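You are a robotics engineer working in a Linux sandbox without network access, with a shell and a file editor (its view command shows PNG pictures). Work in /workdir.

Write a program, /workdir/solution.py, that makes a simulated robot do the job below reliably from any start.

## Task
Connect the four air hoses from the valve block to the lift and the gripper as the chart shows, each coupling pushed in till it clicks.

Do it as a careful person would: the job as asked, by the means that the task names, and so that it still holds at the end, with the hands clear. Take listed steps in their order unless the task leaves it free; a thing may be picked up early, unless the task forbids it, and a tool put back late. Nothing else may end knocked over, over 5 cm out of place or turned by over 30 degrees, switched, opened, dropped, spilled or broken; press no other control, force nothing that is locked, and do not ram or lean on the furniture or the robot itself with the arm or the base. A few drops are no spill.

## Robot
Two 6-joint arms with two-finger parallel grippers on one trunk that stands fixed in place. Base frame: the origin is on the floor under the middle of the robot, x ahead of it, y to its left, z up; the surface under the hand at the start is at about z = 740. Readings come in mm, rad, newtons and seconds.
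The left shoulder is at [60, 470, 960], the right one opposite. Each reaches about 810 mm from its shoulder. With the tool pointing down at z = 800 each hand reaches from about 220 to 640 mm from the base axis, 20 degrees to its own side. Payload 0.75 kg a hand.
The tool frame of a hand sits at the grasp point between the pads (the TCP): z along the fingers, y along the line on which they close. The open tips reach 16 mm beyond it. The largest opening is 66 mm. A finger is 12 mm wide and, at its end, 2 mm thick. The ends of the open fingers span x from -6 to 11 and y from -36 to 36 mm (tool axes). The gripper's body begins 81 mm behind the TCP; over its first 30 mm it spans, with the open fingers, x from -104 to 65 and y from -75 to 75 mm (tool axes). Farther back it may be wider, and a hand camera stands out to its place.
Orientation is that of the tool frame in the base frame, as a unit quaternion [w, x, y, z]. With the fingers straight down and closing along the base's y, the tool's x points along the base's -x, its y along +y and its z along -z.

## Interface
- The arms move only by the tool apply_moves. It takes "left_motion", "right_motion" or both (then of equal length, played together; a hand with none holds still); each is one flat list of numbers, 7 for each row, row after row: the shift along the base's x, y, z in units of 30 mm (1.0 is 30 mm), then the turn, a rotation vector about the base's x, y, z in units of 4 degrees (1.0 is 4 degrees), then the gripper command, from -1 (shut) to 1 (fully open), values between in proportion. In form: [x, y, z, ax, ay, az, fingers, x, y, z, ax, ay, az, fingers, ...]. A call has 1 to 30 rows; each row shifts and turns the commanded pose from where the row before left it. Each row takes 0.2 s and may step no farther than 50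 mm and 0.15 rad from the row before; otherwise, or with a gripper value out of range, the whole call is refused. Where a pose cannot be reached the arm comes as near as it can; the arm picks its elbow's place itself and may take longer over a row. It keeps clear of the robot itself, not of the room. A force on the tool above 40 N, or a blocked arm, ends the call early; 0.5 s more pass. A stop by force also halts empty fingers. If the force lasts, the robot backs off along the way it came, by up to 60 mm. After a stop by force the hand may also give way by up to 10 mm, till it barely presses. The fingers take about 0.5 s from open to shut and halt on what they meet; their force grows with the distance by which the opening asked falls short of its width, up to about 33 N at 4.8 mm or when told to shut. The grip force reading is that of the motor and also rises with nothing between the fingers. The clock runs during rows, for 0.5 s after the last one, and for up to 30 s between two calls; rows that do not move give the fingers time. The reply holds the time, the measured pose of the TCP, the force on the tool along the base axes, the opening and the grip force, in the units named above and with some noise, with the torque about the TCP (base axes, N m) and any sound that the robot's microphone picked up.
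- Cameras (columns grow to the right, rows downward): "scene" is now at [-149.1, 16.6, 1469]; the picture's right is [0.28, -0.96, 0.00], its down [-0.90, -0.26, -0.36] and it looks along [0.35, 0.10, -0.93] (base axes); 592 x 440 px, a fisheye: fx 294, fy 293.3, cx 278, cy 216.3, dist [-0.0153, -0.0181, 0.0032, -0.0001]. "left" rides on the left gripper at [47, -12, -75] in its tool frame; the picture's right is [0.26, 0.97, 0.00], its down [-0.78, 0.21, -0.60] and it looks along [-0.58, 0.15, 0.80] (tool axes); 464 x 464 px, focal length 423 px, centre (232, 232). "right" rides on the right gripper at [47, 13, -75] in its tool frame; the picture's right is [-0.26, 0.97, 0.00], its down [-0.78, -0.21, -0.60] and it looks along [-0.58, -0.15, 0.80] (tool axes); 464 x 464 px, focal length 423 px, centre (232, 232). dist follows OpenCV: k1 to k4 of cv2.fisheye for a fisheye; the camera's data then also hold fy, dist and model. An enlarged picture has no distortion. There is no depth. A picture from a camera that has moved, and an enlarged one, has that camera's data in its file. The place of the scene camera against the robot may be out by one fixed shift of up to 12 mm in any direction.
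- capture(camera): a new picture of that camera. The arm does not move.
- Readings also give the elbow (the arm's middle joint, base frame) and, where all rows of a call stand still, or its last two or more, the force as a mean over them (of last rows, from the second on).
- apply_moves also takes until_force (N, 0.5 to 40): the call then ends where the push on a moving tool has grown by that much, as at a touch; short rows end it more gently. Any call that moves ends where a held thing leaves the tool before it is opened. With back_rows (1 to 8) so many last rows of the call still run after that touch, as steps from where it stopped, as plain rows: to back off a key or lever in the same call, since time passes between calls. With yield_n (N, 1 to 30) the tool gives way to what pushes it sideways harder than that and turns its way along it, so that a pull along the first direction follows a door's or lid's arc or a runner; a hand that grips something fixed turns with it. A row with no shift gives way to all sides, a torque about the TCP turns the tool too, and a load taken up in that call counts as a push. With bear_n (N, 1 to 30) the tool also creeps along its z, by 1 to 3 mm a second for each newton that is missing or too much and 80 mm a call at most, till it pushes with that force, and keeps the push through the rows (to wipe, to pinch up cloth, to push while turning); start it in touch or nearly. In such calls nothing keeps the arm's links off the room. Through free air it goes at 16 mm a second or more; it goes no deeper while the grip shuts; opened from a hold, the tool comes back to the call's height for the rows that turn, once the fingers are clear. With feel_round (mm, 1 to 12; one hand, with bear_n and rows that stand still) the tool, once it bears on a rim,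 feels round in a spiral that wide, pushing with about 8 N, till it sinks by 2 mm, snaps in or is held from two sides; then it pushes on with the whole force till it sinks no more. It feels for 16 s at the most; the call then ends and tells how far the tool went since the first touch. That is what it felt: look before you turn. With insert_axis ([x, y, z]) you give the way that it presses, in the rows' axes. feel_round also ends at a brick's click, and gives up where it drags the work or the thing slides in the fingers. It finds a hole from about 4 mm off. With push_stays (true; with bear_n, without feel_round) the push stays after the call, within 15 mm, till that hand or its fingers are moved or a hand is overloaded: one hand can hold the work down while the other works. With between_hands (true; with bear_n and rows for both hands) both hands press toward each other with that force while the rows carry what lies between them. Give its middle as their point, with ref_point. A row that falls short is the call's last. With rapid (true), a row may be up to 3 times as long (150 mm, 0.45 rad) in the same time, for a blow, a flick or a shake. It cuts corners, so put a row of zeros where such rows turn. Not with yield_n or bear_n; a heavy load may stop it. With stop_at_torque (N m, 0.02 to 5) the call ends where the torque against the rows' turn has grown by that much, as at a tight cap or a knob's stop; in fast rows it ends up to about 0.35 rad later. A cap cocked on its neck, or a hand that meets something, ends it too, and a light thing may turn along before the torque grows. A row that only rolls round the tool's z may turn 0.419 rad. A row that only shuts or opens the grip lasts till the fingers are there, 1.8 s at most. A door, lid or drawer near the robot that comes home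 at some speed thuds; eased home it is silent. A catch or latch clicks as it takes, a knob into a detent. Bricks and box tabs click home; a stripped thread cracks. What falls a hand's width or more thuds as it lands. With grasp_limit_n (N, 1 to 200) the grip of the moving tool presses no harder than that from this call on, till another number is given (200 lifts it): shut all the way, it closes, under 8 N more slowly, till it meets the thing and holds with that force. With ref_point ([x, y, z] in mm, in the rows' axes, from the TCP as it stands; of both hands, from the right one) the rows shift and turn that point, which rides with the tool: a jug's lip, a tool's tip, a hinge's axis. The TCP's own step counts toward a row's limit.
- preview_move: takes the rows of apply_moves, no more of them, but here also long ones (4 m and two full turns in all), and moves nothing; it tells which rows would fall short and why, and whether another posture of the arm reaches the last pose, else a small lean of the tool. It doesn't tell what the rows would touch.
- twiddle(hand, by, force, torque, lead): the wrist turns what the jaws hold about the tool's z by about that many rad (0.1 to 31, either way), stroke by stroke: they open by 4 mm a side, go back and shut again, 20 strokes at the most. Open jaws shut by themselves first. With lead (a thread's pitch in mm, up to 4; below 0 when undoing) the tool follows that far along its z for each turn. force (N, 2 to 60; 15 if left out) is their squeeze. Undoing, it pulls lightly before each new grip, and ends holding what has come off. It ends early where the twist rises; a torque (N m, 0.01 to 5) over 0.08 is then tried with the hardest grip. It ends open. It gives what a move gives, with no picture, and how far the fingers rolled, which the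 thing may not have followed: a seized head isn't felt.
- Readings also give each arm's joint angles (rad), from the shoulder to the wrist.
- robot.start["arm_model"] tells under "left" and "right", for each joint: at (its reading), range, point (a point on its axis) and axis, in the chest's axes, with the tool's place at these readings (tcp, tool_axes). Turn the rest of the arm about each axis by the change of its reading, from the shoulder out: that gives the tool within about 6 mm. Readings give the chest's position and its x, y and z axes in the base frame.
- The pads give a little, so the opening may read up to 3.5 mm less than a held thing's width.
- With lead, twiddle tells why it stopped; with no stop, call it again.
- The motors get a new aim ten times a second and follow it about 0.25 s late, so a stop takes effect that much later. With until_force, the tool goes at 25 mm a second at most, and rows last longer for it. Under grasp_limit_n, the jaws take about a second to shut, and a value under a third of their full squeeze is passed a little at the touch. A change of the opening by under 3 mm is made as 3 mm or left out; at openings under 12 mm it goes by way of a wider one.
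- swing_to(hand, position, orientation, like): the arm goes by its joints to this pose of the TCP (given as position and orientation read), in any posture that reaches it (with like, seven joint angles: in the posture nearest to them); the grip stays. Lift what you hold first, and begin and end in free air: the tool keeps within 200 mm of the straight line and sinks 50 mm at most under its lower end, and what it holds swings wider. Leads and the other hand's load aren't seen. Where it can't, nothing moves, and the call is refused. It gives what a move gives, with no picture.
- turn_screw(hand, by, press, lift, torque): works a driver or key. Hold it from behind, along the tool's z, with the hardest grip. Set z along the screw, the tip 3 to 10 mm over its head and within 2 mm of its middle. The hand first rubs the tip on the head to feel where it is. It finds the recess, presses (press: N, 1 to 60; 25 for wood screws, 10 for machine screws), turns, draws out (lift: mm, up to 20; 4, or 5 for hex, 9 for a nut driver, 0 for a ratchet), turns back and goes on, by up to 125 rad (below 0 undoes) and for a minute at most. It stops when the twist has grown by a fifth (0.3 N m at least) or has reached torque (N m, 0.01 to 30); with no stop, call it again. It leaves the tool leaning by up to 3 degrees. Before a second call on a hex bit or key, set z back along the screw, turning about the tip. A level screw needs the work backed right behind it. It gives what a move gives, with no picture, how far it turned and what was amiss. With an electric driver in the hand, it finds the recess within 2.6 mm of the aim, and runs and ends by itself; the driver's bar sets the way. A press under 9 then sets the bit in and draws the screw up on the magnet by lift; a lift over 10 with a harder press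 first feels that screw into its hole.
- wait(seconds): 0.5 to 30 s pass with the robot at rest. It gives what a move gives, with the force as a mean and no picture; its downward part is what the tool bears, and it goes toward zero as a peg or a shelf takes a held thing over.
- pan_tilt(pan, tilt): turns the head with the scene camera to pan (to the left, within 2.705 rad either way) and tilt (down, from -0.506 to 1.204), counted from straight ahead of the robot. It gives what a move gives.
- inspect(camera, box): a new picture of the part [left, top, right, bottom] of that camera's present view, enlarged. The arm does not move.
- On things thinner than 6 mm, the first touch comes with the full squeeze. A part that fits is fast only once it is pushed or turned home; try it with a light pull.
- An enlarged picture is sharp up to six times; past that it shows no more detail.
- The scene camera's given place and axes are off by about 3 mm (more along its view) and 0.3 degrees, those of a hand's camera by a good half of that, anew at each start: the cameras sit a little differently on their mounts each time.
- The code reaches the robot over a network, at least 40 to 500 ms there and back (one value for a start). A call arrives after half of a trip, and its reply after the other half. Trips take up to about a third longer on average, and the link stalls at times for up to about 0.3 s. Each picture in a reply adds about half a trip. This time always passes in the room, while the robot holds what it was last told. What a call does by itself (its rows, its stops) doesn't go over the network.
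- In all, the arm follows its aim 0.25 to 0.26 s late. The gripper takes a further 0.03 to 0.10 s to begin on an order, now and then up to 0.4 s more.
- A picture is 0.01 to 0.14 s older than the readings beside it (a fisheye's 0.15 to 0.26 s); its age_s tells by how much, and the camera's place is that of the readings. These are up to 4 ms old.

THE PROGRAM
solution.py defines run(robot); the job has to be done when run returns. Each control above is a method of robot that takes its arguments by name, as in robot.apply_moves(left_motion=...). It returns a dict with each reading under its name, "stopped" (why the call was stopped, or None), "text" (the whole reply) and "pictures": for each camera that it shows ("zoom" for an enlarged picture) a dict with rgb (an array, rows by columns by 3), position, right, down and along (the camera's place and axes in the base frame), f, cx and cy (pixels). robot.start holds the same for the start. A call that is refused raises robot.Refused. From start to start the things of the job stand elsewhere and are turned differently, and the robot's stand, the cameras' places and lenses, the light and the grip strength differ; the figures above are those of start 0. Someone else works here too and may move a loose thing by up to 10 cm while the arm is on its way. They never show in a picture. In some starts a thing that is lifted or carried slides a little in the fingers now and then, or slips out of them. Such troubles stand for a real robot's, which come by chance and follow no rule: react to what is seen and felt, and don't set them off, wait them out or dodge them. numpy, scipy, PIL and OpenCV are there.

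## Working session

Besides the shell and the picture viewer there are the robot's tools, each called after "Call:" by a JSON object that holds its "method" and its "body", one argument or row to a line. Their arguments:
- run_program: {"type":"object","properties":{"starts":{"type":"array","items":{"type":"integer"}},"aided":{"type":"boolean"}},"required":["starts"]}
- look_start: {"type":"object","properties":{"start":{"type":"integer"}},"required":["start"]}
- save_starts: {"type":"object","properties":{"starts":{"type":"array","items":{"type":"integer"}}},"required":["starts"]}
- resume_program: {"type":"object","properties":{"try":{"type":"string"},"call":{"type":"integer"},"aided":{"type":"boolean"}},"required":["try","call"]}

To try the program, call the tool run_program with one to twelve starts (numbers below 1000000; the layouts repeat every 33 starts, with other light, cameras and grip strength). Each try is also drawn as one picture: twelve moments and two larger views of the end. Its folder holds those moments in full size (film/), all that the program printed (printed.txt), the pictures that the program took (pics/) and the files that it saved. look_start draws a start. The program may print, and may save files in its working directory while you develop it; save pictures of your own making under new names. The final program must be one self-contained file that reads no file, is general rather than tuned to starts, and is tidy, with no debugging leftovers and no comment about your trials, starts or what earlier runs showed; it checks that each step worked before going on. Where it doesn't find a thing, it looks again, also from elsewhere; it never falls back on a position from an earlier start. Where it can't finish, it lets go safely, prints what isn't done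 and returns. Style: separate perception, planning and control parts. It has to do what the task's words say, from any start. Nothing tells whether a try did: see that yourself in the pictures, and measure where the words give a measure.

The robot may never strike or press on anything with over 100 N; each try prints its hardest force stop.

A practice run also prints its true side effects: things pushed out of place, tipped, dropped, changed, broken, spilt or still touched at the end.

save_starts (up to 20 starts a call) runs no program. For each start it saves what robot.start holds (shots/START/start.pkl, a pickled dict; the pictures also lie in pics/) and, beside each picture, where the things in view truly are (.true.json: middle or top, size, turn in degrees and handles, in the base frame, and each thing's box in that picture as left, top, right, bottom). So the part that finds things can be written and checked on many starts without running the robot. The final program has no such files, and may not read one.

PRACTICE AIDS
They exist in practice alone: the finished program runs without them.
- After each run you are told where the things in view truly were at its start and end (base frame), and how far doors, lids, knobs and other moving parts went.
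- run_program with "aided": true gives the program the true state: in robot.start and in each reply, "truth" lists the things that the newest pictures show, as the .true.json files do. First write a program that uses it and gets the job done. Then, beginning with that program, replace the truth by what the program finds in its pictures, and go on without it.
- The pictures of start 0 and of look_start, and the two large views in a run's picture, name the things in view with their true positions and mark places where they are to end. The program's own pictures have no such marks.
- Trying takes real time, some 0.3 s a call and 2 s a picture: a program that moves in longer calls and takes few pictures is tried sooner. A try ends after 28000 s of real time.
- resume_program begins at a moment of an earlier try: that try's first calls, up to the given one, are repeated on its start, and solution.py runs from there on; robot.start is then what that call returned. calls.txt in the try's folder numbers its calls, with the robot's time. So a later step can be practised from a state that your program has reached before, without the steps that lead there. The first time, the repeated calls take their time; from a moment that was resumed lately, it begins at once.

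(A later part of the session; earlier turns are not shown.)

View /workdir/tmp/e1.png

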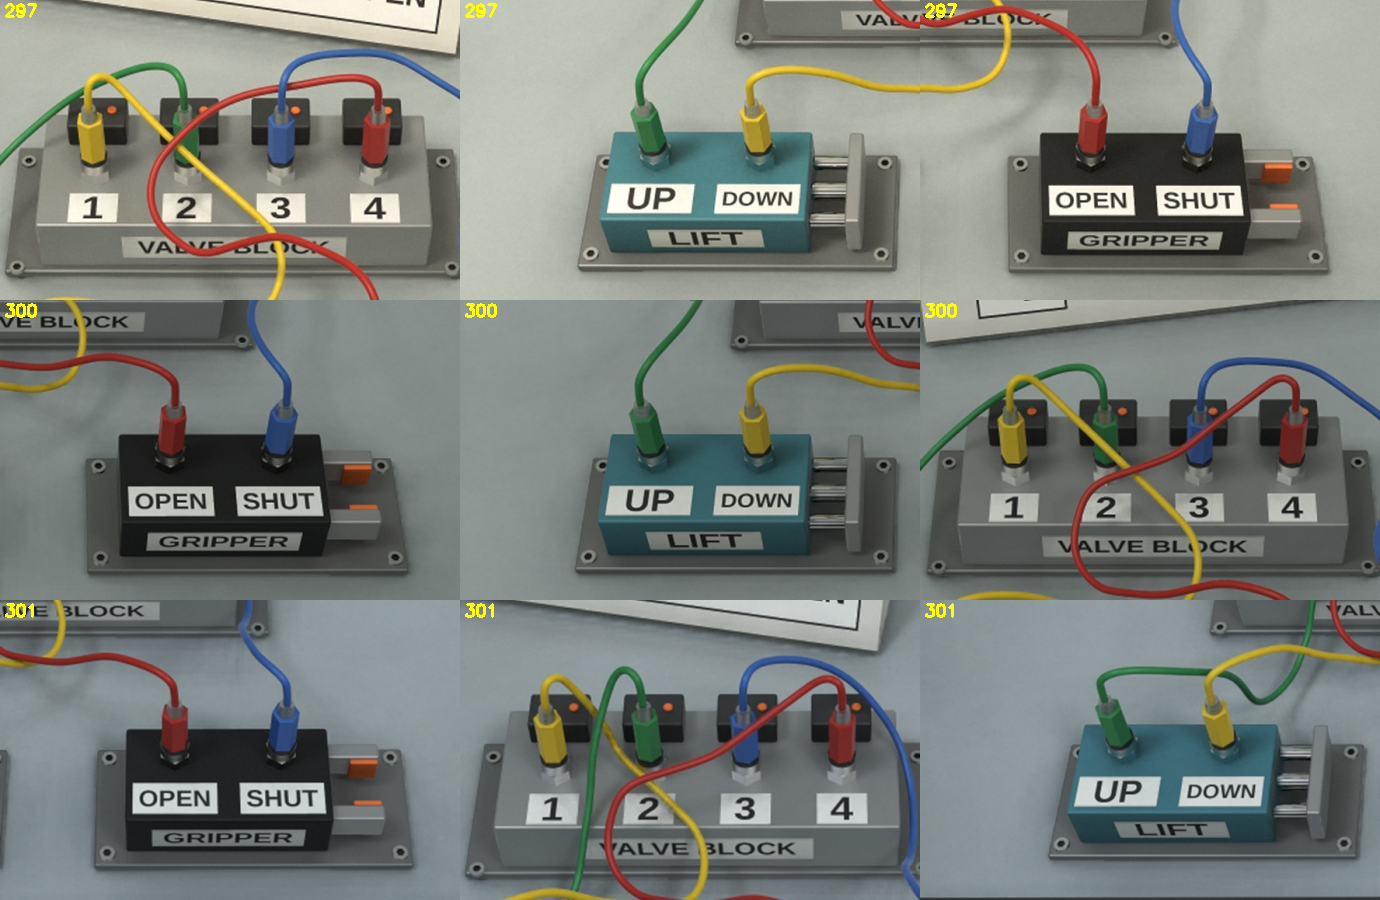

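View /workdir/tmp/e2.png

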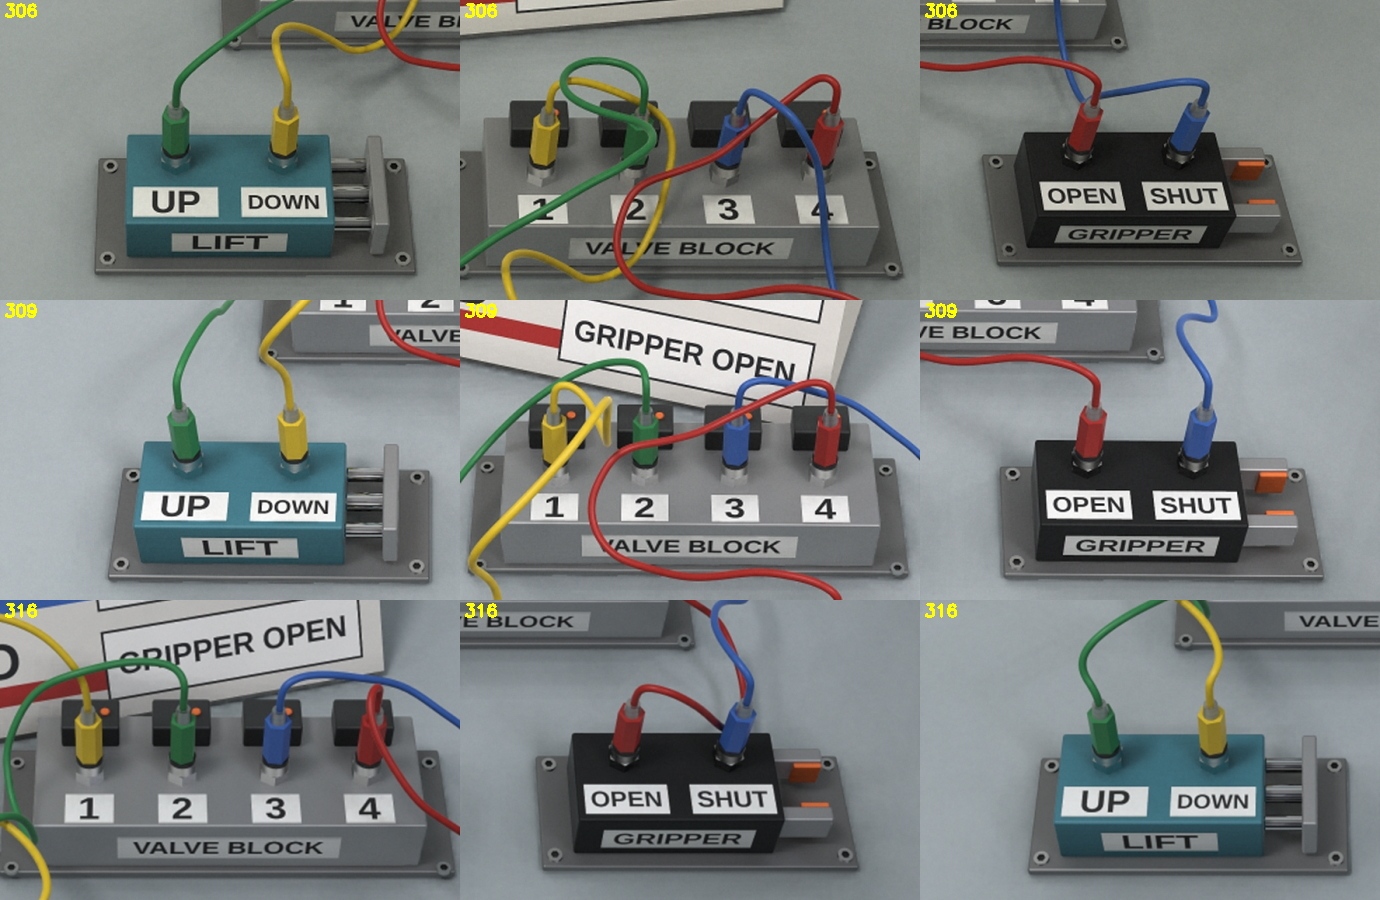

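View /workdir/tmp/e3.png

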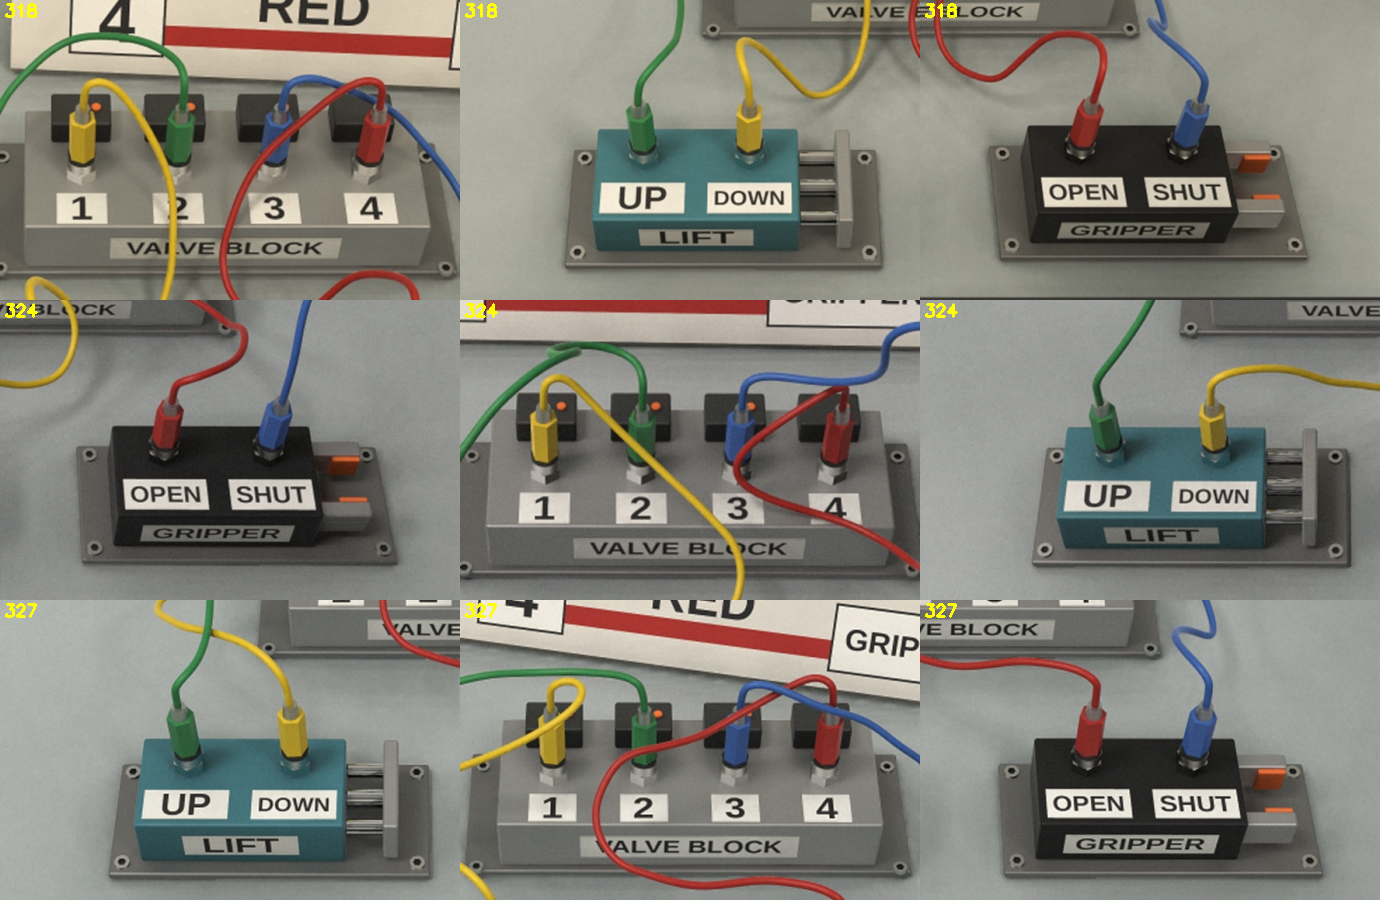

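```bash
cd /workdir && head -5 runs/038_start301/calls.txt; grep -c -i click runs/038_start*/calls.txt; cat runs/038_start305/printed.txt; cat src/f_plug.py
```

```text
1 0.9 s swing_to
2 1.8 s swing_to
3 7.4 s apply_moves
4 8.9 s pan_tilt
5 10.1 s wait
runs/038_start297/calls.txt:0
runs/038_start300/calls.txt:0
runs/038_start301/calls.txt:0
runs/038_start305/calls.txt:0
runs/038_start306/calls.txt:0
runs/038_start309/calls.txt:0
runs/038_start311/calls.txt:0
runs/038_start316/calls.txt:0
runs/038_start318/calls.txt:0
runs/038_start324/calls.txt:0
runs/038_start327/calls.txt:0
runs/038_start329/calls.txt:0
yellow hose: stopped in row 9 (right hand): the force on the tool passed its limit at 40 N (the readings are from after the stop); the commanded pose is now the measured one
green hose: stopped in row 11 (right hand): the held thing left the tool; the commanded pose is now the measured one
red hose: a coupling isn't seated
All four hoses are connected.


# ======================================================================================
# Control: plugging in
# ======================================================================================

# Where the nipple is aimed in one try after another, along and across the line of sight.
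NUDGES = [(0, 0), (0, 0), (1.5, 0), (-1.5, 0), (0, 1.2), (0, -1.2), (0, 0), (2.8, 0), (-2.8, 0),
          (1.3, 1.3), (-1.3, -1.3), (1.3, -1.3), (-1.3, 1.3), (4.2, 0), (-4.2, 0)]
# Strokes of the nipple, in mm from a socket, that brush another hose off it.
STROKES = [[(32, 0, 8), (-14, 0, 5), (-28, 0, -8), (-65, 0, -12)],
           [(30, 24, 8), (8, 24, 6), (6, 24, -9), (-65, 24, -12)],
           [(30, -24, 8), (8, -24, 6), (6, -24, -9), (-65, -24, -12)],
           [(-35, 0, -8), (-18, 0, -8), (-14, 0, 5), (55, 0, 8)]]
BORE_DEPTH = 4.5                    # a nipple that has sunk so far is in the bore


class Insertion:
    """One hand's tries at getting the coupling that it holds into a socket."""

    def __init__(self, job, hand, socket, heading):
        self.job, self.driver, self.arm = job, job.driver, job.arms[hand]
        self.hand, self.socket, self.heading = hand, socket, heading
        self.sightings, self.sides = [(socket, 0.4)], itertools.cycle((-SIDE[hand], SIDE[hand]))
        self.mouth = socket                     # the socket as the hand's camera places it
        self.covered = False                    # whether another hose shows at the socket
        self.drift = 0.4 * direction(heading)   # how far from its aim the nipple tends to come down

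    def posture_at(self, tip):
        return self.job.posture_for(self.hand, *upright_pose(self.arm.held, self.heading, tip))

    def carry_out(self):
        """Starts over the socket and tries until the coupling is seated; tells whether it is."""
        descent = [self.posture_at(self.socket + height * UP) for height in (100, 70, 40, 15)]
        self.driver.follow({self.hand: descent}, 18)
        nudges, strokes, errors = iter(NUDGES), itertools.cycle(STROKES), self.arm.sighting_errors
        for attempt in range(len(NUDGES)):
            self.sight()
            aim = self.mouth + turn_z(self.heading) @ (sum(errors) / (len(errors) + 0.5) + np.r_[next(nudges), 0])
            self.set_down(aim)
            entered = self.feel_for_bore(aim)
            if entered:
                bore = self.press(self.arm.coupling().tip, 11) - self.mouth
                if bore[2] < -BORE_DEPTH and norm(level(bore)) < 5:
                    errors.append(turn_z(-self.heading) @ level(bore))
                    nudges = iter(NUDGES)
                if self.push_home():
                    return True
            self.withdraw(aim)
            if entered or (self.covered and attempt % 3 == 2):
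                self.brush_off(next(strokes))
        return False

    def sight(self):
        """Measures the held coupling and the socket from a little short of it and aside, where both are in view."""
        job, hand = self.job, self.hand
        for side in itertools.islice(self.sides, 2):
            place = self.socket + turn_z(self.heading) @ [-14, 10 * side, 7]
            self.driver.settle(hand, self.posture_at(place), -UP, self.arm.held.tip, 2)
            held = job.check_hold(hand)
            if job.planner.insertion(hand, held, self.socket, job.planner.room, self.heading)[1] is None:
                raise Setback("the coupling has shifted in the fingers")
            view = job.eyes.close_up(hand, self.socket, 30)
            self.sightings.append(find_socket(view, self.socket))
            places, clarities = zip(*self.sightings)
            self.mouth = np.average(places, axis=0, weights=np.power(clarities, 8))
            self.covered = hose_across(view, job.colour, self.mouth + np.outer(range(-2, 8), UP))
            if max(clarities) > 0.7:
                return

    def set_down(self, aim):
        self.driver.settle(self.hand, self.posture_at(aim - self.drift + 3 * UP), -UP, self.arm.held.tip, 0.8)
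        self.driver.creep(self.hand, self.posture_at(aim - self.drift - 3 * UP), 3)
        self.drift = np.clip(self.drift + 0.4 * level(self.arm.coupling().tip - aim), -2, 2)

    def press(self, over, force, rock=np.zeros(3)):
        """Bears on the held coupling, upright or rocked a little; returns where its nipple gets to."""
        return self.driver.bear(self.hand, over, turn(rock) @ upright_pose(self.arm.held, self.heading, over)[1], force)

    def feel_for_bore(self, aim):
        """Presses lightly; tells whether the nipple sinks in, as it doesn't where it rests on the rim."""
        rim = self.press(aim, 4)[2]
        return any(self.press(aim, force)[2] < max(rim - 1.4, aim[2] - 4) for force in (8, 11, 4))

    def push_home(self):
        """Pushes ever harder until the latch clicks, eases off and looks; tells whether the coupling is seated."""
        clicks = self.driver.clicks
        rocks = [np.zeros(3)] + [2 * DEG * direction(quarter * np.pi / 2) for quarter in range(4)]
        for pushes in (itertools.product((14, 17, 20), rocks[:1]), itertools.product((18, 23), rocks)):
            centre = self.arm.coupling().tip
            for force, rock in pushes:
                tip = self.press(centre, force, rock)
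                if self.driver.clicks > clicks:
                    # The click comes as the catch is passed, a little before the coupling is seated.
                    self.press(self.press(tip, 15), 1)
                    view = self.job.eyes.close_up(self.hand, self.mouth + HEX_HALF * UP, 56)
                    proud = protrusion(view, self.job.colour, self.mouth)
                    return proud is None or proud < 1
                if self.mouth[2] - tip[2] < BORE_DEPTH:
                    return False
            self.press(centre, 4)
            if not pluggable(self.job.check_hold(self.hand)):
                break
        return False

    def withdraw(self, aim):
        """Eases a coupling that hasn't latched out of the socket and raises it a little."""
        for force in (0, -3, -6, -9, -3, -12, -6, -15):
            if self.press(self.arm.coupling().tip, force)[2] > self.mouth[2] - BORE_DEPTH:
                return self.driver.follow({self.hand: [self.posture_at(aim + 10 * UP)]}, 5)
        self.job.let_go(self.hand, back=120)
        raise Setback("the coupling is stuck part of the way in")

    def brush_off(self, stroke):
        """Sweeps away a hose that lies over the socket, where it would be pinched under the coupling."""
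        room = self.job.room_for(self.hand)
        path = self.job.planner.sweep(self.hand, self.arm.held, self.heading, self.mouth, stroke, room)
        self.driver.follow({self.hand: [*path, self.arm.goal()]}, 10)
```

```bash
cd /workdir && cat src/g_job.py
```

```text
# ======================================================================================
# The job
# ======================================================================================

CALIBRATION_VIEWS = [(10, -15), (-30, 5), (50, 5), (10, 25), (-35, 35), (70, 25), (-70, 10), (0, -40)]
BENCH_VIEWS = [(0, -25), (40, 0), (-40, 0), (0, 10), (80, -5), (-80, -5), (0, -48)]
AIR_VIEWS = [(-25, 45), (25, 45), (0, 25), (-50, 40), (50, 40)]
# For one try after another to get off a hose: the hand's lean (degrees), and the pull (N) at which it gives way again.
WRIGGLES = [(85, 12), (85, 11), (110, 11), (15, 11), (90, 16), (55, 30)]
PATIENCE = 900.0                    # seconds for one hose in one round
TOLERANCES = (0.8, 1.2, 2.0, 2.0)   # how far a coupling may seem to stand proud, after one round and another
UNMEASURED = 1.0                    # what is assumed of a coupling whose seat is hidden
IDEAL_HOLDS = [ideal_hold(tilt) for tilt in PLUG_TILTS]


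class Job:
    """Each hose is lifted by one end, caught at the other by the second hand, and plugged in at both."""

    def __init__(self, robot):
        chest = np.round(robot.start["chest position"])
        kinematics = {hand: Kinematics(robot.start["arm_model"][hand], chest) for hand in HANDS}
        self.calibration = Calibration(kinematics)
        self.driver = Driver(robot, self.calibration)
        self.arms = self.driver.arms
        self.eyes = Eyes(self.driver, self.calibration, robot.start)
        self.planner = Planner(kinematics, self.eyes.mounts)
        self.chart, self.wiring, self.plugged, self.proud = None, {}, set(), {}
        self.colour, self.failed_grasps = None, []

    # ---- What is known

    def socket(self, port):
        return self.calibration.blocks[port[0]].sockets()[port[1]]

    def open_sockets(self):
        return {port: self.socket(port) for port in self.wiring[self.colour] if port not in self.plugged}

    def plugged_end(self):
        """Where the present hose leaves the coupling that is plugged in already, if one is."""
        ports, height = self.wiring.get(self.colour, ()), HEX_HALF + TAIL_LENGTH
        return next((self.socket(port) + height * UP for port in ports if port in self.plugged), None)

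    def holds(self):
        return {hand: arm.held for hand, arm in self.arms.items() if arm.held is not None}

    def update_room(self):
        things = [box for block in self.calibration.blocks.values() for box in block.boxes()] + [self.chart.box()]
        bench, taken = self.calibration.bench, [self.socket(port) for port in self.plugged]
        self.planner.bench, self.planner.room = bench, Room.around(bench, things).with_couplings_in(taken)
        self.planner.airspace = self.planner.room.with_hoses_at(taken, bench)

    def room_for(self, hand):
        """The room with the other arm in it."""
        other = self.arms[OTHER[hand]]
        return self.planner.room.with_spheres(self.planner.spheres(other.hand, other.goal(), max(other.opening, 12)))

    # ---- Moving

    def go(self, goals, speed=40.0):
        for hand in goals:
            self.driver.take_over(hand)
        starts = {hand: arm.goal() for hand, arm in self.arms.items()}
        openings = {hand: max(arm.opening, 12) for hand, arm in self.arms.items()}
        self.driver.follow(self.planner.route(starts, goals, openings, self.holds(), self.plugged_end()), speed)
        if any(self.arms[hand].is_empty() for hand in self.holds()):
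            raise Setback("a coupling slipped out of the fingers")

    def posture_for(self, hand, position, axes):
        q = self.arms[hand].kinematics.solve(position, axes, 0.0)
        if q is None:
            raise Setback("a pose is out of reach")
        return q

    def park(self, hands):
        goals = {hand: self.planner.parked(hand) for hand in hands}
        goals = {hand: q for hand, q in goals.items() if np.abs(q - self.arms[hand].goal()).max() > 0.2}
        if goals:
            self.go(goals)

    def let_go(self, hand, back=45):
        """Opens the fingers a little, draws them back and raises the hand, giving way to a hose that catches on it."""
        arm = self.arms[hand]
        arm.held = None
        if arm.opening == 0:
            self.driver.grip(hand, RELEASE_OPENING)
        for lean, limit in WRIGGLES:
            if arm.way_back is not None:
                pull, back = unit(arm.way_back + arm.read("contact_force") / 10), 0
                self.driver.take_over(hand)
                path = self.planner.giving_way(hand, arm.goal(), pull, lean * DEG, self.room_for(hand))
                self.driver.follow({hand: path}, 12)
                self.driver.call("wait", seconds=5)
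            path = self.planner.way_out(hand, arm.goal(), -back * arm.pose()[1][:, 2], CLEAR_HEIGHT)
            with contextlib.suppress(Setback):
                return self.driver.follow({hand: path}, 18, until_force=limit)
        raise Setback("a hose is caught on a hand")

    def spread_hands(self):
        """Holds the hose level between the hands, so that no slack loop of it falls over one of them."""
        holds, goals = self.holds(), {}
        for hand, held in holds.items():
            tail = np.array([320, SIDE[hand] * max(tether(holds) / 2 - 25, 45), self.calibration.bench + 340])
            axes = tool_axes(heading_of(tail - self.arms[hand].kinematics.shoulder), 45 * DEG)
            goals[hand] = self.posture_for(hand, tail - axes @ held.tail, axes)
        self.go(goals, 25)

    # ---- Getting to know the bench

    def survey(self):
        """Finds the three blocks and reads the chart, with the head turned another way if need be."""
        for pan, tilt in ((0, 0.9), (0, 0.8), (0.25, 0.85), (-0.25, 0.85)):
            self.eyes.turn_head(pan, tilt)
            self.calibration.blocks, self.calibration.sightings = self.locate_blocks(), []
            blocks = self.calibration.blocks
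            views = {kind: self.eyes.close_up("scene", block.origin, 260) for kind, block in blocks.items()}
            if sum(self.calibration.add(view, 0.03, 2) for view in views.values()) < len(BLOCK_SHAPES):
                continue
            for aside, width in ((0, 660), (0, 900), (200, 660), (-200, 660)):
                view = self.eyes.close_up("scene", blocks["valve"].to_world([240, aside, 80]), width)
                found = find_chart(view, self.calibration.bench)
                self.wiring = found and read_chart(view, *found, blocks, views) or {}
                if self.wiring:
                    self.chart = found[0]
                    return self.update_room()
        raise Setback("the blocks or the chart couldn't be made out")

    def locate_blocks(self):
        blocks = {}
        for x, y, width in ((420, 0, 700), (420, 150, 500), (420, -150, 500), (600, 0, 550), (420, 0, 900)):
            blocks = find_blocks(self.eyes.close_up("scene", np.array([x, y, BENCH_Z + BLOCK_HEIGHT]), width)) | blocks
            if len(blocks) == len(BLOCK_SHAPES):
                break
        return blocks

    def calibrate(self, hand):
        """Shows the blocks' labels to a hand's camera from several sides, which tells how its joints misread."""
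        blocks, shoulder = self.calibration.blocks, self.arms[hand].kinematics.shoulder
        near = min((blocks[kind].origin for kind in ("lift", "gripper")), key=lambda origin: norm(origin - shoulder))
        accepted = 0
        for share, distance in ((0.5, 300), (0.2, 340), (0.7, 340)):
            target = near + share * (blocks["valve"].origin - near)
            for q in self.planner.viewpoints(hand, target, distance, CALIBRATION_VIEWS, self.planner.room):
                self.go({hand: q})
                accepted += self.calibration.add(self.eyes.picture(hand), 0.2)
                if accepted == 5:
                    self.update_room()
                    return self.park([hand])
        raise Setback(f"the {hand} hand's camera doesn't see the blocks")

    # ---- Taking hold

    def look_at(self, hand, spot, distance, attitudes, most):
        """Takes a hand's camera round a spot, view by view."""
        self.arms[hand].opening = 66
        for q in itertools.islice(self.planner.viewpoints(hand, spot, distance, attitudes, self.room_for(hand)), most):
            self.go({hand: q})
            yield self.eyes.picture(hand)

    def look_for(self, hand, spot, distance, attitudes):
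        """Views of a spot and the present hose's loose couplings there; what is only glimpsed gets a second look."""
        def is_loose(c):
            return (min(c.tip[2], c.tail[2]) > self.calibration.bench - 5
                    and all(norm(c.middle - HEX_HALF * UP - self.socket(port)) > 12 for port in self.plugged))

        views, couplings = [], []
        for most in (4, 3):
            for view in self.look_at(hand, spot, distance, attitudes, most):
                views.append(view)
                couplings = list(filter(is_loose, find_couplings(views, self.colour, spot)))
                clear = [c for c in couplings if clearly_seen(views, self.colour, c)]
                if clear or colour_mask(views[0], self.colour).sum() < 50:
                    return views, clear
                if couplings and norm(couplings[0].middle - spot) > 30:
                    break
            else:
                break
            spot = couplings[0].middle
        return views, couplings

    def look_on_bench(self, spot):
        hand = nearer_hand(spot)
        self.park([OTHER[hand]])
        return self.look_for(hand, spot, 240, BENCH_VIEWS)

    def penalty(self, views, course):
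        """A cost for each like grasp that has failed, and for hoses between the fingers or in the hand's way."""
        def cost(grasp):
            position, axes = grasp.pose()
            repeats = sum(norm(position - p) < 20 and norm(turn_vector(axes @ a.T)) < 25 * DEG
                          for p, a in self.failed_grasps)
            lies = grasp.coupling.middle[2] < self.calibration.bench + 120
            return 5 * repeats + (clutter(views, grasp.swept()) if lies and views else 6 * grasp.brushes(course))
        return cost

    def grasp_on(self, coupling, views, prospects, room, hose_cost):
        """The best grasp on a coupling's body; or on the hose behind it, if that is cheaper at `hose_cost`."""
        course = trace_hose(views, self.colour, coupling, self.calibration.bench - 4)
        penalty = self.penalty(views, course)
        grasp = self.planner.grasp(coupling, prospects, room, penalty)
        if grasp and grasp.cost < hose_cost:
            return grasp
        hand_costs = {hand: hose_cost for hand, *_ in prospects}
        return cheapest([grasp, self.planner.hose_grasp(course, hand_costs, room, penalty, self.plugged_end())])

    def pick_up(self):
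        """Takes a loose end of the present hose from where it lies."""
        self.park(HANDS)
        found = find_chart(self.eyes.close_up("scene", self.chart.point(0, 120), 720), self.calibration.bench)
        self.chart = found[0] if found else self.chart
        self.update_room()
        overviews = [self.eyes.close_up("scene", np.array([400, y, self.calibration.bench]), 620)
                     for y in (0, 360, -360)]
        prospects = self.planner.prospects(HANDS, self.open_sockets(), IDEAL_HOLDS)
        grasp, views = (None, []) if self.plugged_end() is None else self.follow_hose(overviews[0], prospects)
        if grasp is None:
            grasp, views = self.search_bench(overviews, prospects)
        self.park([OTHER[grasp.hand]])
        self.take(grasp, views)

    def search_bench(self, overviews, prospects):
        """Looks for the hose's couplings, spot by spot; returns a grasp and the views behind it."""
        options = []
        for rank, spot in enumerate(search_spots(overviews, self.colour, self.calibration.bench, self.chart)):
            views, couplings = self.look_on_bench(spot)
            for coupling in couplings:
                grasp = self.grasp_on(coupling, views, prospects, self.planner.room, 2.2 * HOPELESS)
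                if grasp is not None:
                    options.append((grasp, views))
            seen_enough = rank + len(couplings) >= len(self.open_sockets())
            if any(seen_enough or grasp.cost < min(prospects.values()) + 20 for grasp, _ in options):
                break
        if not options:
            raise Setback("no coupling lies within reach")
        return min(options, key=lambda option: option[0].cost)

    def follow_hose(self, overview, prospects):
        """Follows the hose from its plugged end to its loose one; returns a grasp there, or None, and views."""
        anchor, room, seen = self.plugged_end(), self.planner.room, [overview]
        plugged = Coupling(anchor - TAIL_LENGTH * UP, -UP)
        spot = np.mean([anchor, *self.open_sockets().values()], axis=0)
        for _ in range(3):
            views, couplings = self.look_on_bench(spot)
            seen += views
            course = trace_hose(seen, self.colour, plugged, self.calibration.bench)[::-1]
            end = next((point for point in course if np.isfinite(point).all()), spot)
            if couplings or norm(end - spot) < 50:
                break
            spot = end
        # Whichever hand takes the hose passes it on, best to a hand that can plug it in.
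        hand_costs = {hand: 30 + min(prospects[OTHER[hand], PLUG_TILTS[0], 1], 20) for hand in HANDS}
        penalty = self.penalty(views, course)
        grasps = [self.planner.grasp(coupling, prospects, room, penalty) for coupling in couplings]
        return cheapest([*grasps, self.planner.hose_grasp(course, hand_costs, room, penalty, anchor)]), views

    def take(self, grasp, views):
        """Grips a coupling or its hose and lifts it; a hand that held the same end lets go."""
        hand = grasp.hand
        self.close_in(grasp, views)
        if len(self.holds()) > len(self.open_sockets()):
            self.let_go(OTHER[hand], back=100)
            self.park([OTHER[hand]])
        self.driver.follow({hand: self.planner.way_out(hand, self.arms[hand].goal())}, 20)

    def close_in(self, grasp, views):
        """Approaches a grasp, looks once more from close by, and shuts the fingers."""
        hand, arm, approach, coupling = grasp.hand, self.arms[grasp.hand], grasp.approach(), grasp.coupling

        def short_of_it(distance):
            position, axes = grasp._replace(coupling=coupling).pose()
            return self.posture_for(hand, position - distance * approach, axes)

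        self.failed_grasps.append(grasp.pose())
        way_in = self.planner.way_out(hand, short_of_it(28), -17 * approach)[::-1]
        arm.opening = grasp.opening
        self.go({hand: way_in[0]})
        self.driver.follow({hand: way_in}, 20)
        if not coupling.lead:
            close = self.eyes.close_up(hand, coupling.middle, 70)
            coupling = fit_coupling([view for view in views if view.camera == hand] + [close], self.colour, coupling,
                                    near_to(coupling, 3.0, 0.1), (8, 5, 3, 1.5, 0.8))
            if support(close, self.colour, coupling, 1.5) < 0.5:
                raise Setback("the coupling isn't where it was")
        self.driver.settle(hand, short_of_it(10 + grasp.depth), approach, FINGERTIP, 1.5)
        self.driver.creep(hand, short_of_it(0), 7)
        self.driver.ease_off(hand)
        expected = coupling.seen_from(*arm.pose())
        least, most = HOSE_GAP if coupling.lead else FIRM_GAP
        if not least < self.driver.grip(hand, 0) < most:
            raise Setback("the fingers didn't close on what they were after")
        self.failed_grasps.pop()
        arm.held, arm.firm, arm.stops = expected, not coupling.lead, 0

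    def take_other_end(self, holder):
        """Holds the hose up so that its other end hangs free, and takes that end with the other hand."""
        arm, taker, bench = self.arms[holder], OTHER[holder], self.calibration.bench
        shown = self.planner.dangling(holder, arm.held, np.array([330, 70 * SIDE[holder], bench + 215]))
        hanging = arm.held.moved(*arm.kinematics.pose(shown)).dangling_mate()
        holds = [arm.held] if pluggable(arm.held) else IDEAL_HOLDS
        prospects = self.planner.prospects([taker], self.open_sockets(), holds)
        if self.arms[taker].held is None:
            x, y, _ = arm.coupling().dangling_mate().middle
            self.go({holder: self.planner.dangling(holder, arm.held, np.array([max(x, 280), y, bench + 200]))}, 30)
            self.go({holder: shown}, 20)
        else:
            heading = heading_of(hanging.middle - self.arms[taker].kinematics.shoulder)
            place = hanging.middle + (25 + self.arms[taker].held.lead) * UP
            self.go({holder: shown, taker: self.posture_for(taker, place, tool_axes(heading, 35 * DEG))}, 25)
            self.let_go(taker)
        for roll in (0, 1.6, -1.6):
            if roll:
                # The hose is stiff enough to stay standing in an arch; tipped sideways it falls over.
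                self.park([taker])
                for q in (self.planner.rolled(holder, shown, roll), shown):
                    self.driver.follow({holder: [q]}, 25)
            self.wait_for_rest(hanging.middle)
            views, couplings = self.look_for(taker, hanging.middle, 200, AIR_VIEWS)
            for coupling in couplings:
                room = self.room_for(taker).with_hose_over(coupling.middle)
                if grasp := self.grasp_on(coupling, views, prospects, room, HOPELESS / 2):
                    self.take(grasp, views)
                    return self.spread_hands()
        self.park([taker])
        self.lay_down(holder)
        raise Setback("the hose's free end didn't hang where it could be taken")

    def hand_over(self, holder):
        """Passes the loose end to the other hand: by the coupling if that hand can plug it in, else by the hose."""
        arm, taker = self.arms[holder], OTHER[holder]
        prospects = self.planner.prospects([taker], self.open_sockets(), IDEAL_HOLDS)
        for q in itertools.islice(self.planner.offers(holder, arm.held, self.plugged_end()), 3):
            self.park([taker])
            self.go({holder: q}, 20)
            offered, room = arm.coupling().on_offer(), self.room_for(taker)
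            self.wait_for_rest(offered.middle)
            if offered.lead:
                views = list(self.look_at(taker, offered.middle, 220, AIR_VIEWS, 3))
                course = trace_hose(views, self.colour, arm.coupling(), self.calibration.bench)
                grasp = self.planner.hose_grasp(course, {taker: 0}, room, self.penalty(views, course))
            else:
                views, couplings = self.look_for(taker, offered.middle, 200, AIR_VIEWS)
                grasp = cheapest(self.grasp_on(c, views, prospects, room, HOPELESS / 2) for c in couplings)
            if grasp:
                return self.take(grasp, views)
        self.park([taker])
        self.lay_down(holder)
        raise Setback("the hose's loose end couldn't be passed from hand to hand")

    def wait_for_rest(self, place):
        """Waits until the coupling that hangs there has stopped swinging and sagging."""
        patches = []
        for seconds in (6, *[2.5, 2.8, 3.2] * 6):
            self.driver.call("wait", seconds=seconds)
            view = self.eyes.close_up("scene", place, 180)
            patches = patches[-2:] + [thick_patches(view, self.colour, view.scale(place))[:1]]
            if len(patches) == 3 and all(patches) and np.ptp(patches, axis=0).max() < 1.2 * view.scale(place):
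                return

    def check_hold(self, hand):
        """Measures how the coupling sits in the fingers; returns that, or None if the hold is no good."""
        arm = self.arms[hand]
        if arm.held.lead:
            return None
        seen = fit_held(self.eyes.close_up(hand, arm.coupling().middle, 56), self.colour, arm.held, arm.pose())
        arm.held = seen or arm.held
        arm.firm = arm.firm and seen is not None and arm.read("finger_gap") > FIRM_GAP[0]
        return arm.held if arm.firm else None

    def lay_down(self, hand):
        arm, anchor = self.arms[hand], self.plugged_end()
        q = self.planner.laying(hand, arm.held, arm.coupling().middle if anchor is None else anchor)
        if q is not None:
            way_in = self.planner.way_out(hand, q)[::-1]
            self.go({hand: way_in[0]})
            self.driver.follow({hand: way_in}, 15)
        self.let_go(hand)

    # ---- Plugging in

    def plug(self, hand, port, heading):
        """Takes the held coupling to a socket, with the other hand following, and plugs it in."""
        other, socket = OTHER[hand], self.socket(port)
        insertion = Insertion(self, hand, socket, heading)
        goals = {hand: insertion.posture_at(socket + HOVER_HEIGHT * UP)}
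        if other in self.holds():
            busy = [goals[hand], insertion.posture_at(socket)]
            goals[other] = self.planner.escort(other, self.arms[other].held, socket, busy)
        self.go(goals, 30)
        if not insertion.carry_out():
            self.arms[hand].firm = False
            raise Setback("the coupling won't go into its socket")
        self.leave_plugged(hand, port)

    def leave_plugged(self, hand, port):
        """Draws the hand well back before it rises, so that it doesn't catch the hose."""
        self.plugged.add(port)
        self.update_room()
        self.let_go(hand, back=120)
        self.park([hand])

    def inspect_plugs(self, tolerance):
        """Looks over all plugged couplings and strikes off any that stands proud of its socket or is gone."""
        self.park(HANDS)
        views = {kind: self.eyes.close_up("scene", self.calibration.blocks[kind].to_world([25, 0, 30]), 230)
                 for kind in {kind for kind, _ in self.plugged}}
        for colour, ports in self.wiring.items():
            for port in self.plugged.intersection(ports):
                proud = protrusion(views[port[0]], colour, self.socket(port))
                if proud is None and self.seen_from_elsewhere(colour, self.socket(port)):
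                    proud = UNMEASURED
                if proud is None or proud > tolerance:
                    print(f"{colour} hose: a coupling isn't seated")
                    self.plugged.remove(port)
                    if proud is not None and proud < 6:
                        self.proud[port] = proud
        self.update_room()

    def seen_from_elsewhere(self, colour, socket):
        """Whether a hand's camera finds a coupling in the socket, where hoses may hide it from the head."""
        hand = nearer_hand(socket)
        views = self.look_at(hand, socket, 200, BENCH_VIEWS, 3)
        seen = any(protrusion(view, colour, socket) is not None for view in views)
        self.park([hand])
        return seen

    def press_again(self, port):
        """Grips a coupling that has been drawn a little way out and pushes it home; the next inspection checks it."""
        socket = self.socket(port)
        coupling = Coupling(socket + (HEX_HALF + self.proud.pop(port)) * UP, -UP)
        _, hand, _, heading = self.planner.pairing({hand: IDEAL_HOLDS[:1] for hand in HANDS}, {port: socket})[0]
        if heading is None:
            raise Setback("no room to press on the coupling")
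        try:
            self.close_in(Grasp(hand, coupling, direction(heading), PLUG_TILTS[0], opening=RELEASE_OPENING), [])
            for force in (8, 14, 18, 20, 1):
                Insertion(self, hand, socket, heading).press(self.arms[hand].coupling().tip, force)
        finally:
            self.leave_plugged(hand, port)

    # ---- The order of things

    def advance(self):
        """Takes the next step for the present hose, by what the hands hold and what is plugged in."""
        sockets, holders = self.open_sockets(), list(self.holds())
        if not holders:
            port = next((port for port in sockets if port in self.proud), None)
            return self.press_again(port) if port else self.pick_up()
        if len(holders) < len(sockets):
            return self.take_other_end(holders[0])
        plan = self.planner.pairing({hand: [self.check_hold(hand)] for hand in holders}, sockets)
        possible = [step for step in plan if step[0] < HOPELESS]
        if len(possible) < len(holders) == 2:
            # A hand takes its end anew: by the coupling if it can plug it in, else by the hose, for passing it on.
            for cost, hand, *_ in self.planner.pairing({hand: IDEAL_HOLDS for hand in holders}, sockets):
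                if all(step[1] != hand for step in possible) and (cost < HOPELESS or not self.arms[hand].held.lead):
                    return self.take_other_end(OTHER[hand])
        if possible:
            return self.plug(*possible[-1][1:])
        if len(holders) == 2:
            raise Setback("neither hand reaches the sockets")
        return self.hand_over(holders[0])

    def recover(self):
        """Brings both hands back into free air; one whose coupling is lost or caught fast is opened and parked."""
        for hand, arm in self.arms.items():
            self.driver.take_over(hand)
            if arm.held is not None and not arm.is_empty() and arm.stops < 2:
                self.driver.follow({hand: self.planner.way_out(hand, arm.goal())}, 15)
            elif arm.opening < 66:
                self.let_go(hand)
        self.park(set(HANDS) - set(self.holds()))

    def connect(self, colour):
        self.colour, self.failed_grasps, troubled = colour, [], False
        deadline = self.driver.time + PATIENCE
        for _ in range(24):
            try:
                if troubled:
                    self.recover()
                    troubled = False
                if not self.open_sockets():
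                    return
                if self.driver.time > deadline:
                    break
                self.advance()
            except Setback as setback:
                print(f"{colour} hose: {setback}")
                troubled = True
        self.put_away()

    def put_away(self):
        """Lays down whatever is held and takes the hands clear."""
        with contextlib.suppress(Setback):
            self.recover()
        for hand in self.holds():
            with contextlib.suppress(Setback):
                if len(self.holds()) == 1:
                    self.lay_down(hand)
            with contextlib.suppress(Setback):
                self.let_go(hand)
                self.park([hand])

    def work(self):
        self.park(HANDS)
        self.survey()
        for hand in HANDS:
            self.calibrate(hand)

        def urgency(colour):
            """Each outer valve port before its neighbour, whose hose droops over it; the farther side first."""
            across = BLOCK_SHAPES["valve"]["ports"][self.wiring[colour][0][1]]
            return across * self.calibration.blocks["valve"].origin[1] < 0, -abs(across)

        for tolerance in TOLERANCES:
            for colour in sorted(self.wiring, key=urgency):
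                self.connect(colour)
            self.inspect_plugs(tolerance)
            if len(self.plugged) == 2 * len(self.wiring):
                return

    def report(self):
        missing = [f"{colour} hose to {kind} port {index + 1}" for colour, ports in self.wiring.items()
                   for kind, index in ports if (kind, index) not in self.plugged]
        if not self.wiring:
            print("Not done: no hose is connected.")
        else:
            print(f"Not done: {', '.join(missing)}." if missing else "All four hoses are connected.")


def run(robot):
    job = Job(robot)
    try:
        job.work()
    except Setback as setback:
        print(f"Stopped: {setback}")
        job.put_away()
    job.report()
```

View /workdir/runs/038_start305/film.png

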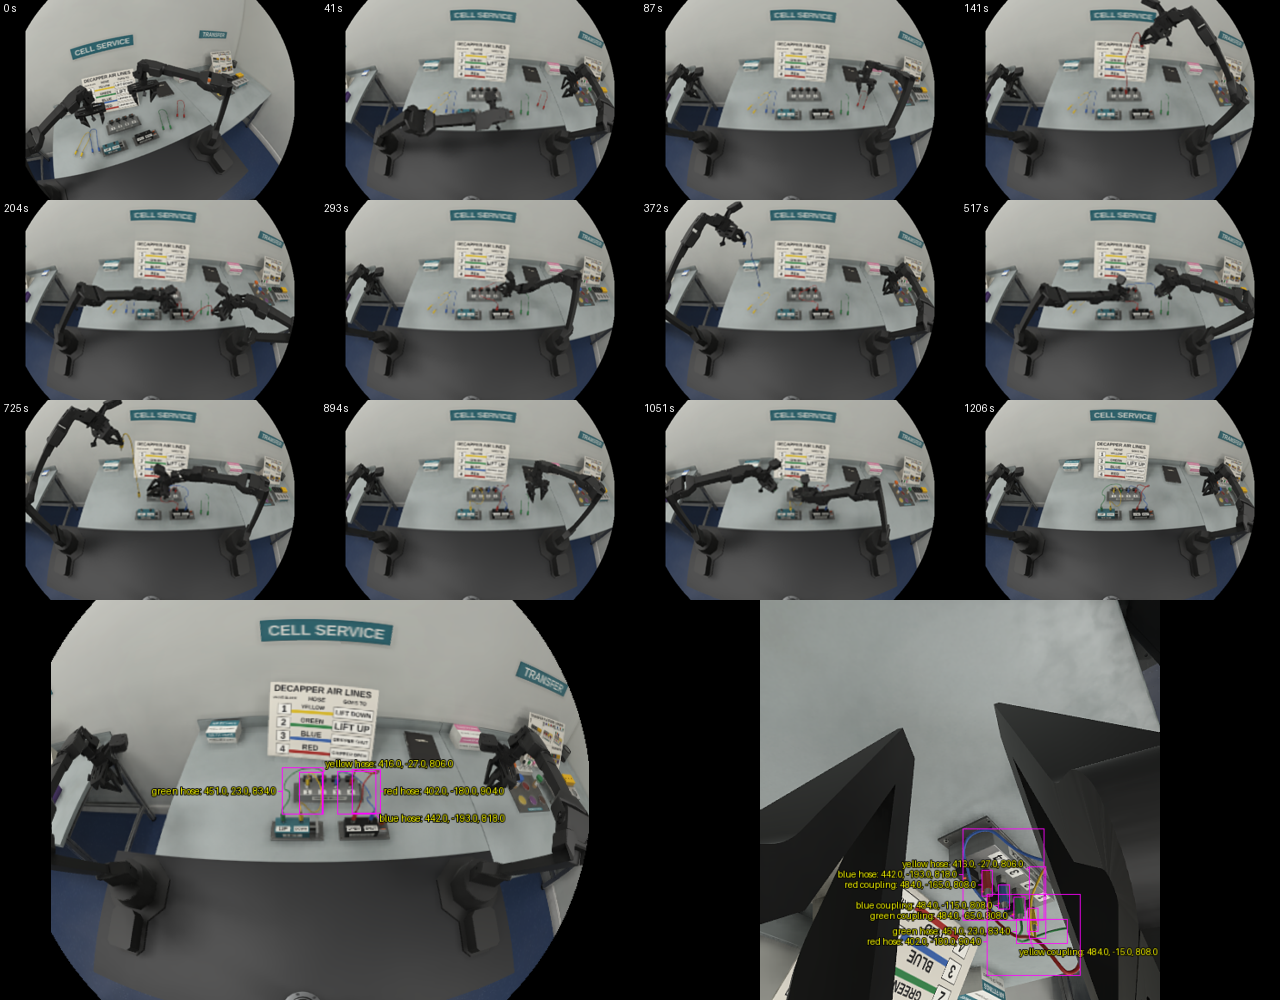

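```bash
cd /workdir && awk '$2>690 && $2<1010' runs/038_start305/calls.txt | awk '{printf "%s:%s:%s ", $1,$2,substr($4,1,5); if (NF>4) print $0}' ; echo; ls runs/038_start305/pics | grep png | tr '\n' ' ' | cut -c1-4000; cat runs/038_start305/pics/$(ls runs/038_start305/pics | grep json | tail -1)
```

```text
304:695.0:wait 305:695.2:inspe 306:698.7:wait 307:698.9:inspe 308:702.7:wait 309:702.9:inspe 310:707.0:wait 311:707.3:inspe 312:713.3:apply 313:713.5:captu 314:718.7:apply 315:718.9:captu 316:725.4:apply 317:727.4:apply 318:727.6:inspe 319:730.1:apply 320:732.7:apply 321:734.2:apply 322:735.9:apply 323:740.7:apply 324:740.9:inspe 325:741.8:inspe 326:747.5:apply 327:751.0:apply 328:753.3:apply 329:753.6:inspe 330:754.4:inspe 331:757.0:apply 332:759.3:apply 333:761.6:apply 334:764.0:apply 335:765.7:apply 336:767.3:apply 337:768.8:apply 338:770.3:apply 339:771.8:apply 340:773.4:apply 341:774.9:apply 342:776.4:apply 343:776.6:inspe 344:778.5:apply 345:789.0:apply 346:789.9:swing 347:796.0:apply 348:801.8:wait 349:805.7:apply 350:808.1:apply 351:809.8:apply 352:810.8:swing 353:816.3:apply 354:822.0:wait 355:825.4:apply 356:830.4:apply 357:830.6:inspe 358:836.1:apply 359:839.6:apply 360:841.9:apply 361:842.1:inspe 362:843.0:inspe 363:845.5:apply 364:847.8:apply 365:848.0:inspe 366:849.2:inspe 367:851.7:apply 368:854.0:apply 369:855.8:apply 370:857.3:apply 371:858.8:apply 372:860.4:apply 373:861.9:apply 374:863.5:apply 375:865.0:apply 376:866.5:apply 377:866.7:inspe 378:869.4:apply 379:881.0:apply 380:886.4:apply 381:886.6:inspe 382:887.1:inspe 383:887.4:inspe 384:887.8:inspe 385:894.2:apply 386:894.4:captu 387:898.0:apply 388:898.2:captu 389:903.6:apply 390:907.7:apply 391:907.9:inspe 392:910.5:apply 393:913.0:apply 394:914.6:apply 395:918.0:apply 396:921.1:apply 397:922.1:swing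 398:923.6:apply 399:930.5:apply 400:935.8:apply 401:936.1:inspe 402:936.5:inspe 403:936.9:inspe 404:937.2:inspe 405:943.3:apply 406:943.5:captu 407:947.0:apply 408:947.3:captu 409:952.6:apply 410:956.9:apply 411:957.1:inspe 412:959.7:apply 413:962.2:apply 414:963.8:apply 415:968.3:apply 416:974.3:apply 417:978.3:apply 418:982.2:apply 419:988.9:wait 420:989.2:inspe 421:992.6:wait 422:992.8:inspe 423:996.6:wait 424:996.8:inspe 425:1002.8:apply 426:1003.0:captu 427:1008.2:apply 428:1008.4:captu 
000_left.png 000_right.png 000_scene.png 007_scene.png 008_zoom.png 009_zoom.png 010_zoom.png 011_zoom.png 012_zoom.png 015_left.png 018_left.png 020_left.png 023_left.png 027_left.png 032_right.png 035_right.png 038_right.png 040_right.png 043_right.png 045_zoom.png 046_zoom.png 047_zoom.png 049_zoom.png 052_right.png 054_right.png 058_zoom.png 071_zoom.png 073_zoom.png 076_zoom.png 078_left.png 081_left.png 085_zoom.png 092_zoom.png 093_zoom.png 098_zoom.png 099_zoom.png 112_zoom.png 113_zoom.png 129_zoom.png 130_zoom.png 148_zoom.png 153_zoom.png 159_zoom.png 160_zoom.png 171_zoom.png 176_zoom.png 177_zoom.png 178_zoom.png 179_zoom.png 181_left.png 183_left.png 187_zoom.png 197_zoom.png 199_zoom.png 201_zoom.png 204_zoom.png 206_right.png 208_right.png 211_zoom.png 219_zoom.png 220_zoom.png 225_zoom.png 226_zoom.png 242_zoom.png 254_zoom.png 267_zoom.png 268_zoom.png 282_zoom.png 283_zoom.png 297_zoom.png 303_zoom.png 307_zoom.png 308_zoom.png 325_zoom.png 330_zoom.png 331_zoom.png 332_zoom.png 333_zoom.png 335_left.png 337_left.png 340_zoom.png 349_zoom.png 351_zoom.png 353_zoom.png 355_zoom.png 357_right.png 359_right.png 363_zoom.png 369_zoom.png 370_zoom.png 374_zoom.png 375_zoom.png 389_zoom.png 404_zoom.png 408_zoom.png 409_zoom.png 412_zoom.png 413_zoom.png 425_zoom.png 429_zoom.png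 430_zoom.png 431_zoom.png 432_zoom.png 435_right.png 437_right.png 440_zoom.png 450_zoom.png 451_zoom.png 452_zoom.png 453_zoom.png 456_right.png 458_right.png 461_zoom.png 470_zoom.png 472_zoom.png 475_zoom.png 477_left.png 479_left.png 482_zoom.png 489_zoom.png 490_zoom.png 494_zoom.png 495_zoom.png 509_zoom.png 513_zoom.png 517_zoom.png 518_zoom.png 534_zoom.png 538_zoom.png 539_zoom.png 540_zoom.png 544_zoom.png 562_zoom.png 563_zoom.png 564_zoom.png 
{"position": [-124.1, 0.1, 1490.5], "right": [0.0012, -1.0, 0.0], "down": [-0.7841, -0.001, -0.6207], "along": [0.6207, 0.0008, -0.7841], "f": 2040.9, "cx": 389.8, "cy": 139.2, "age_s": 0.203}
```

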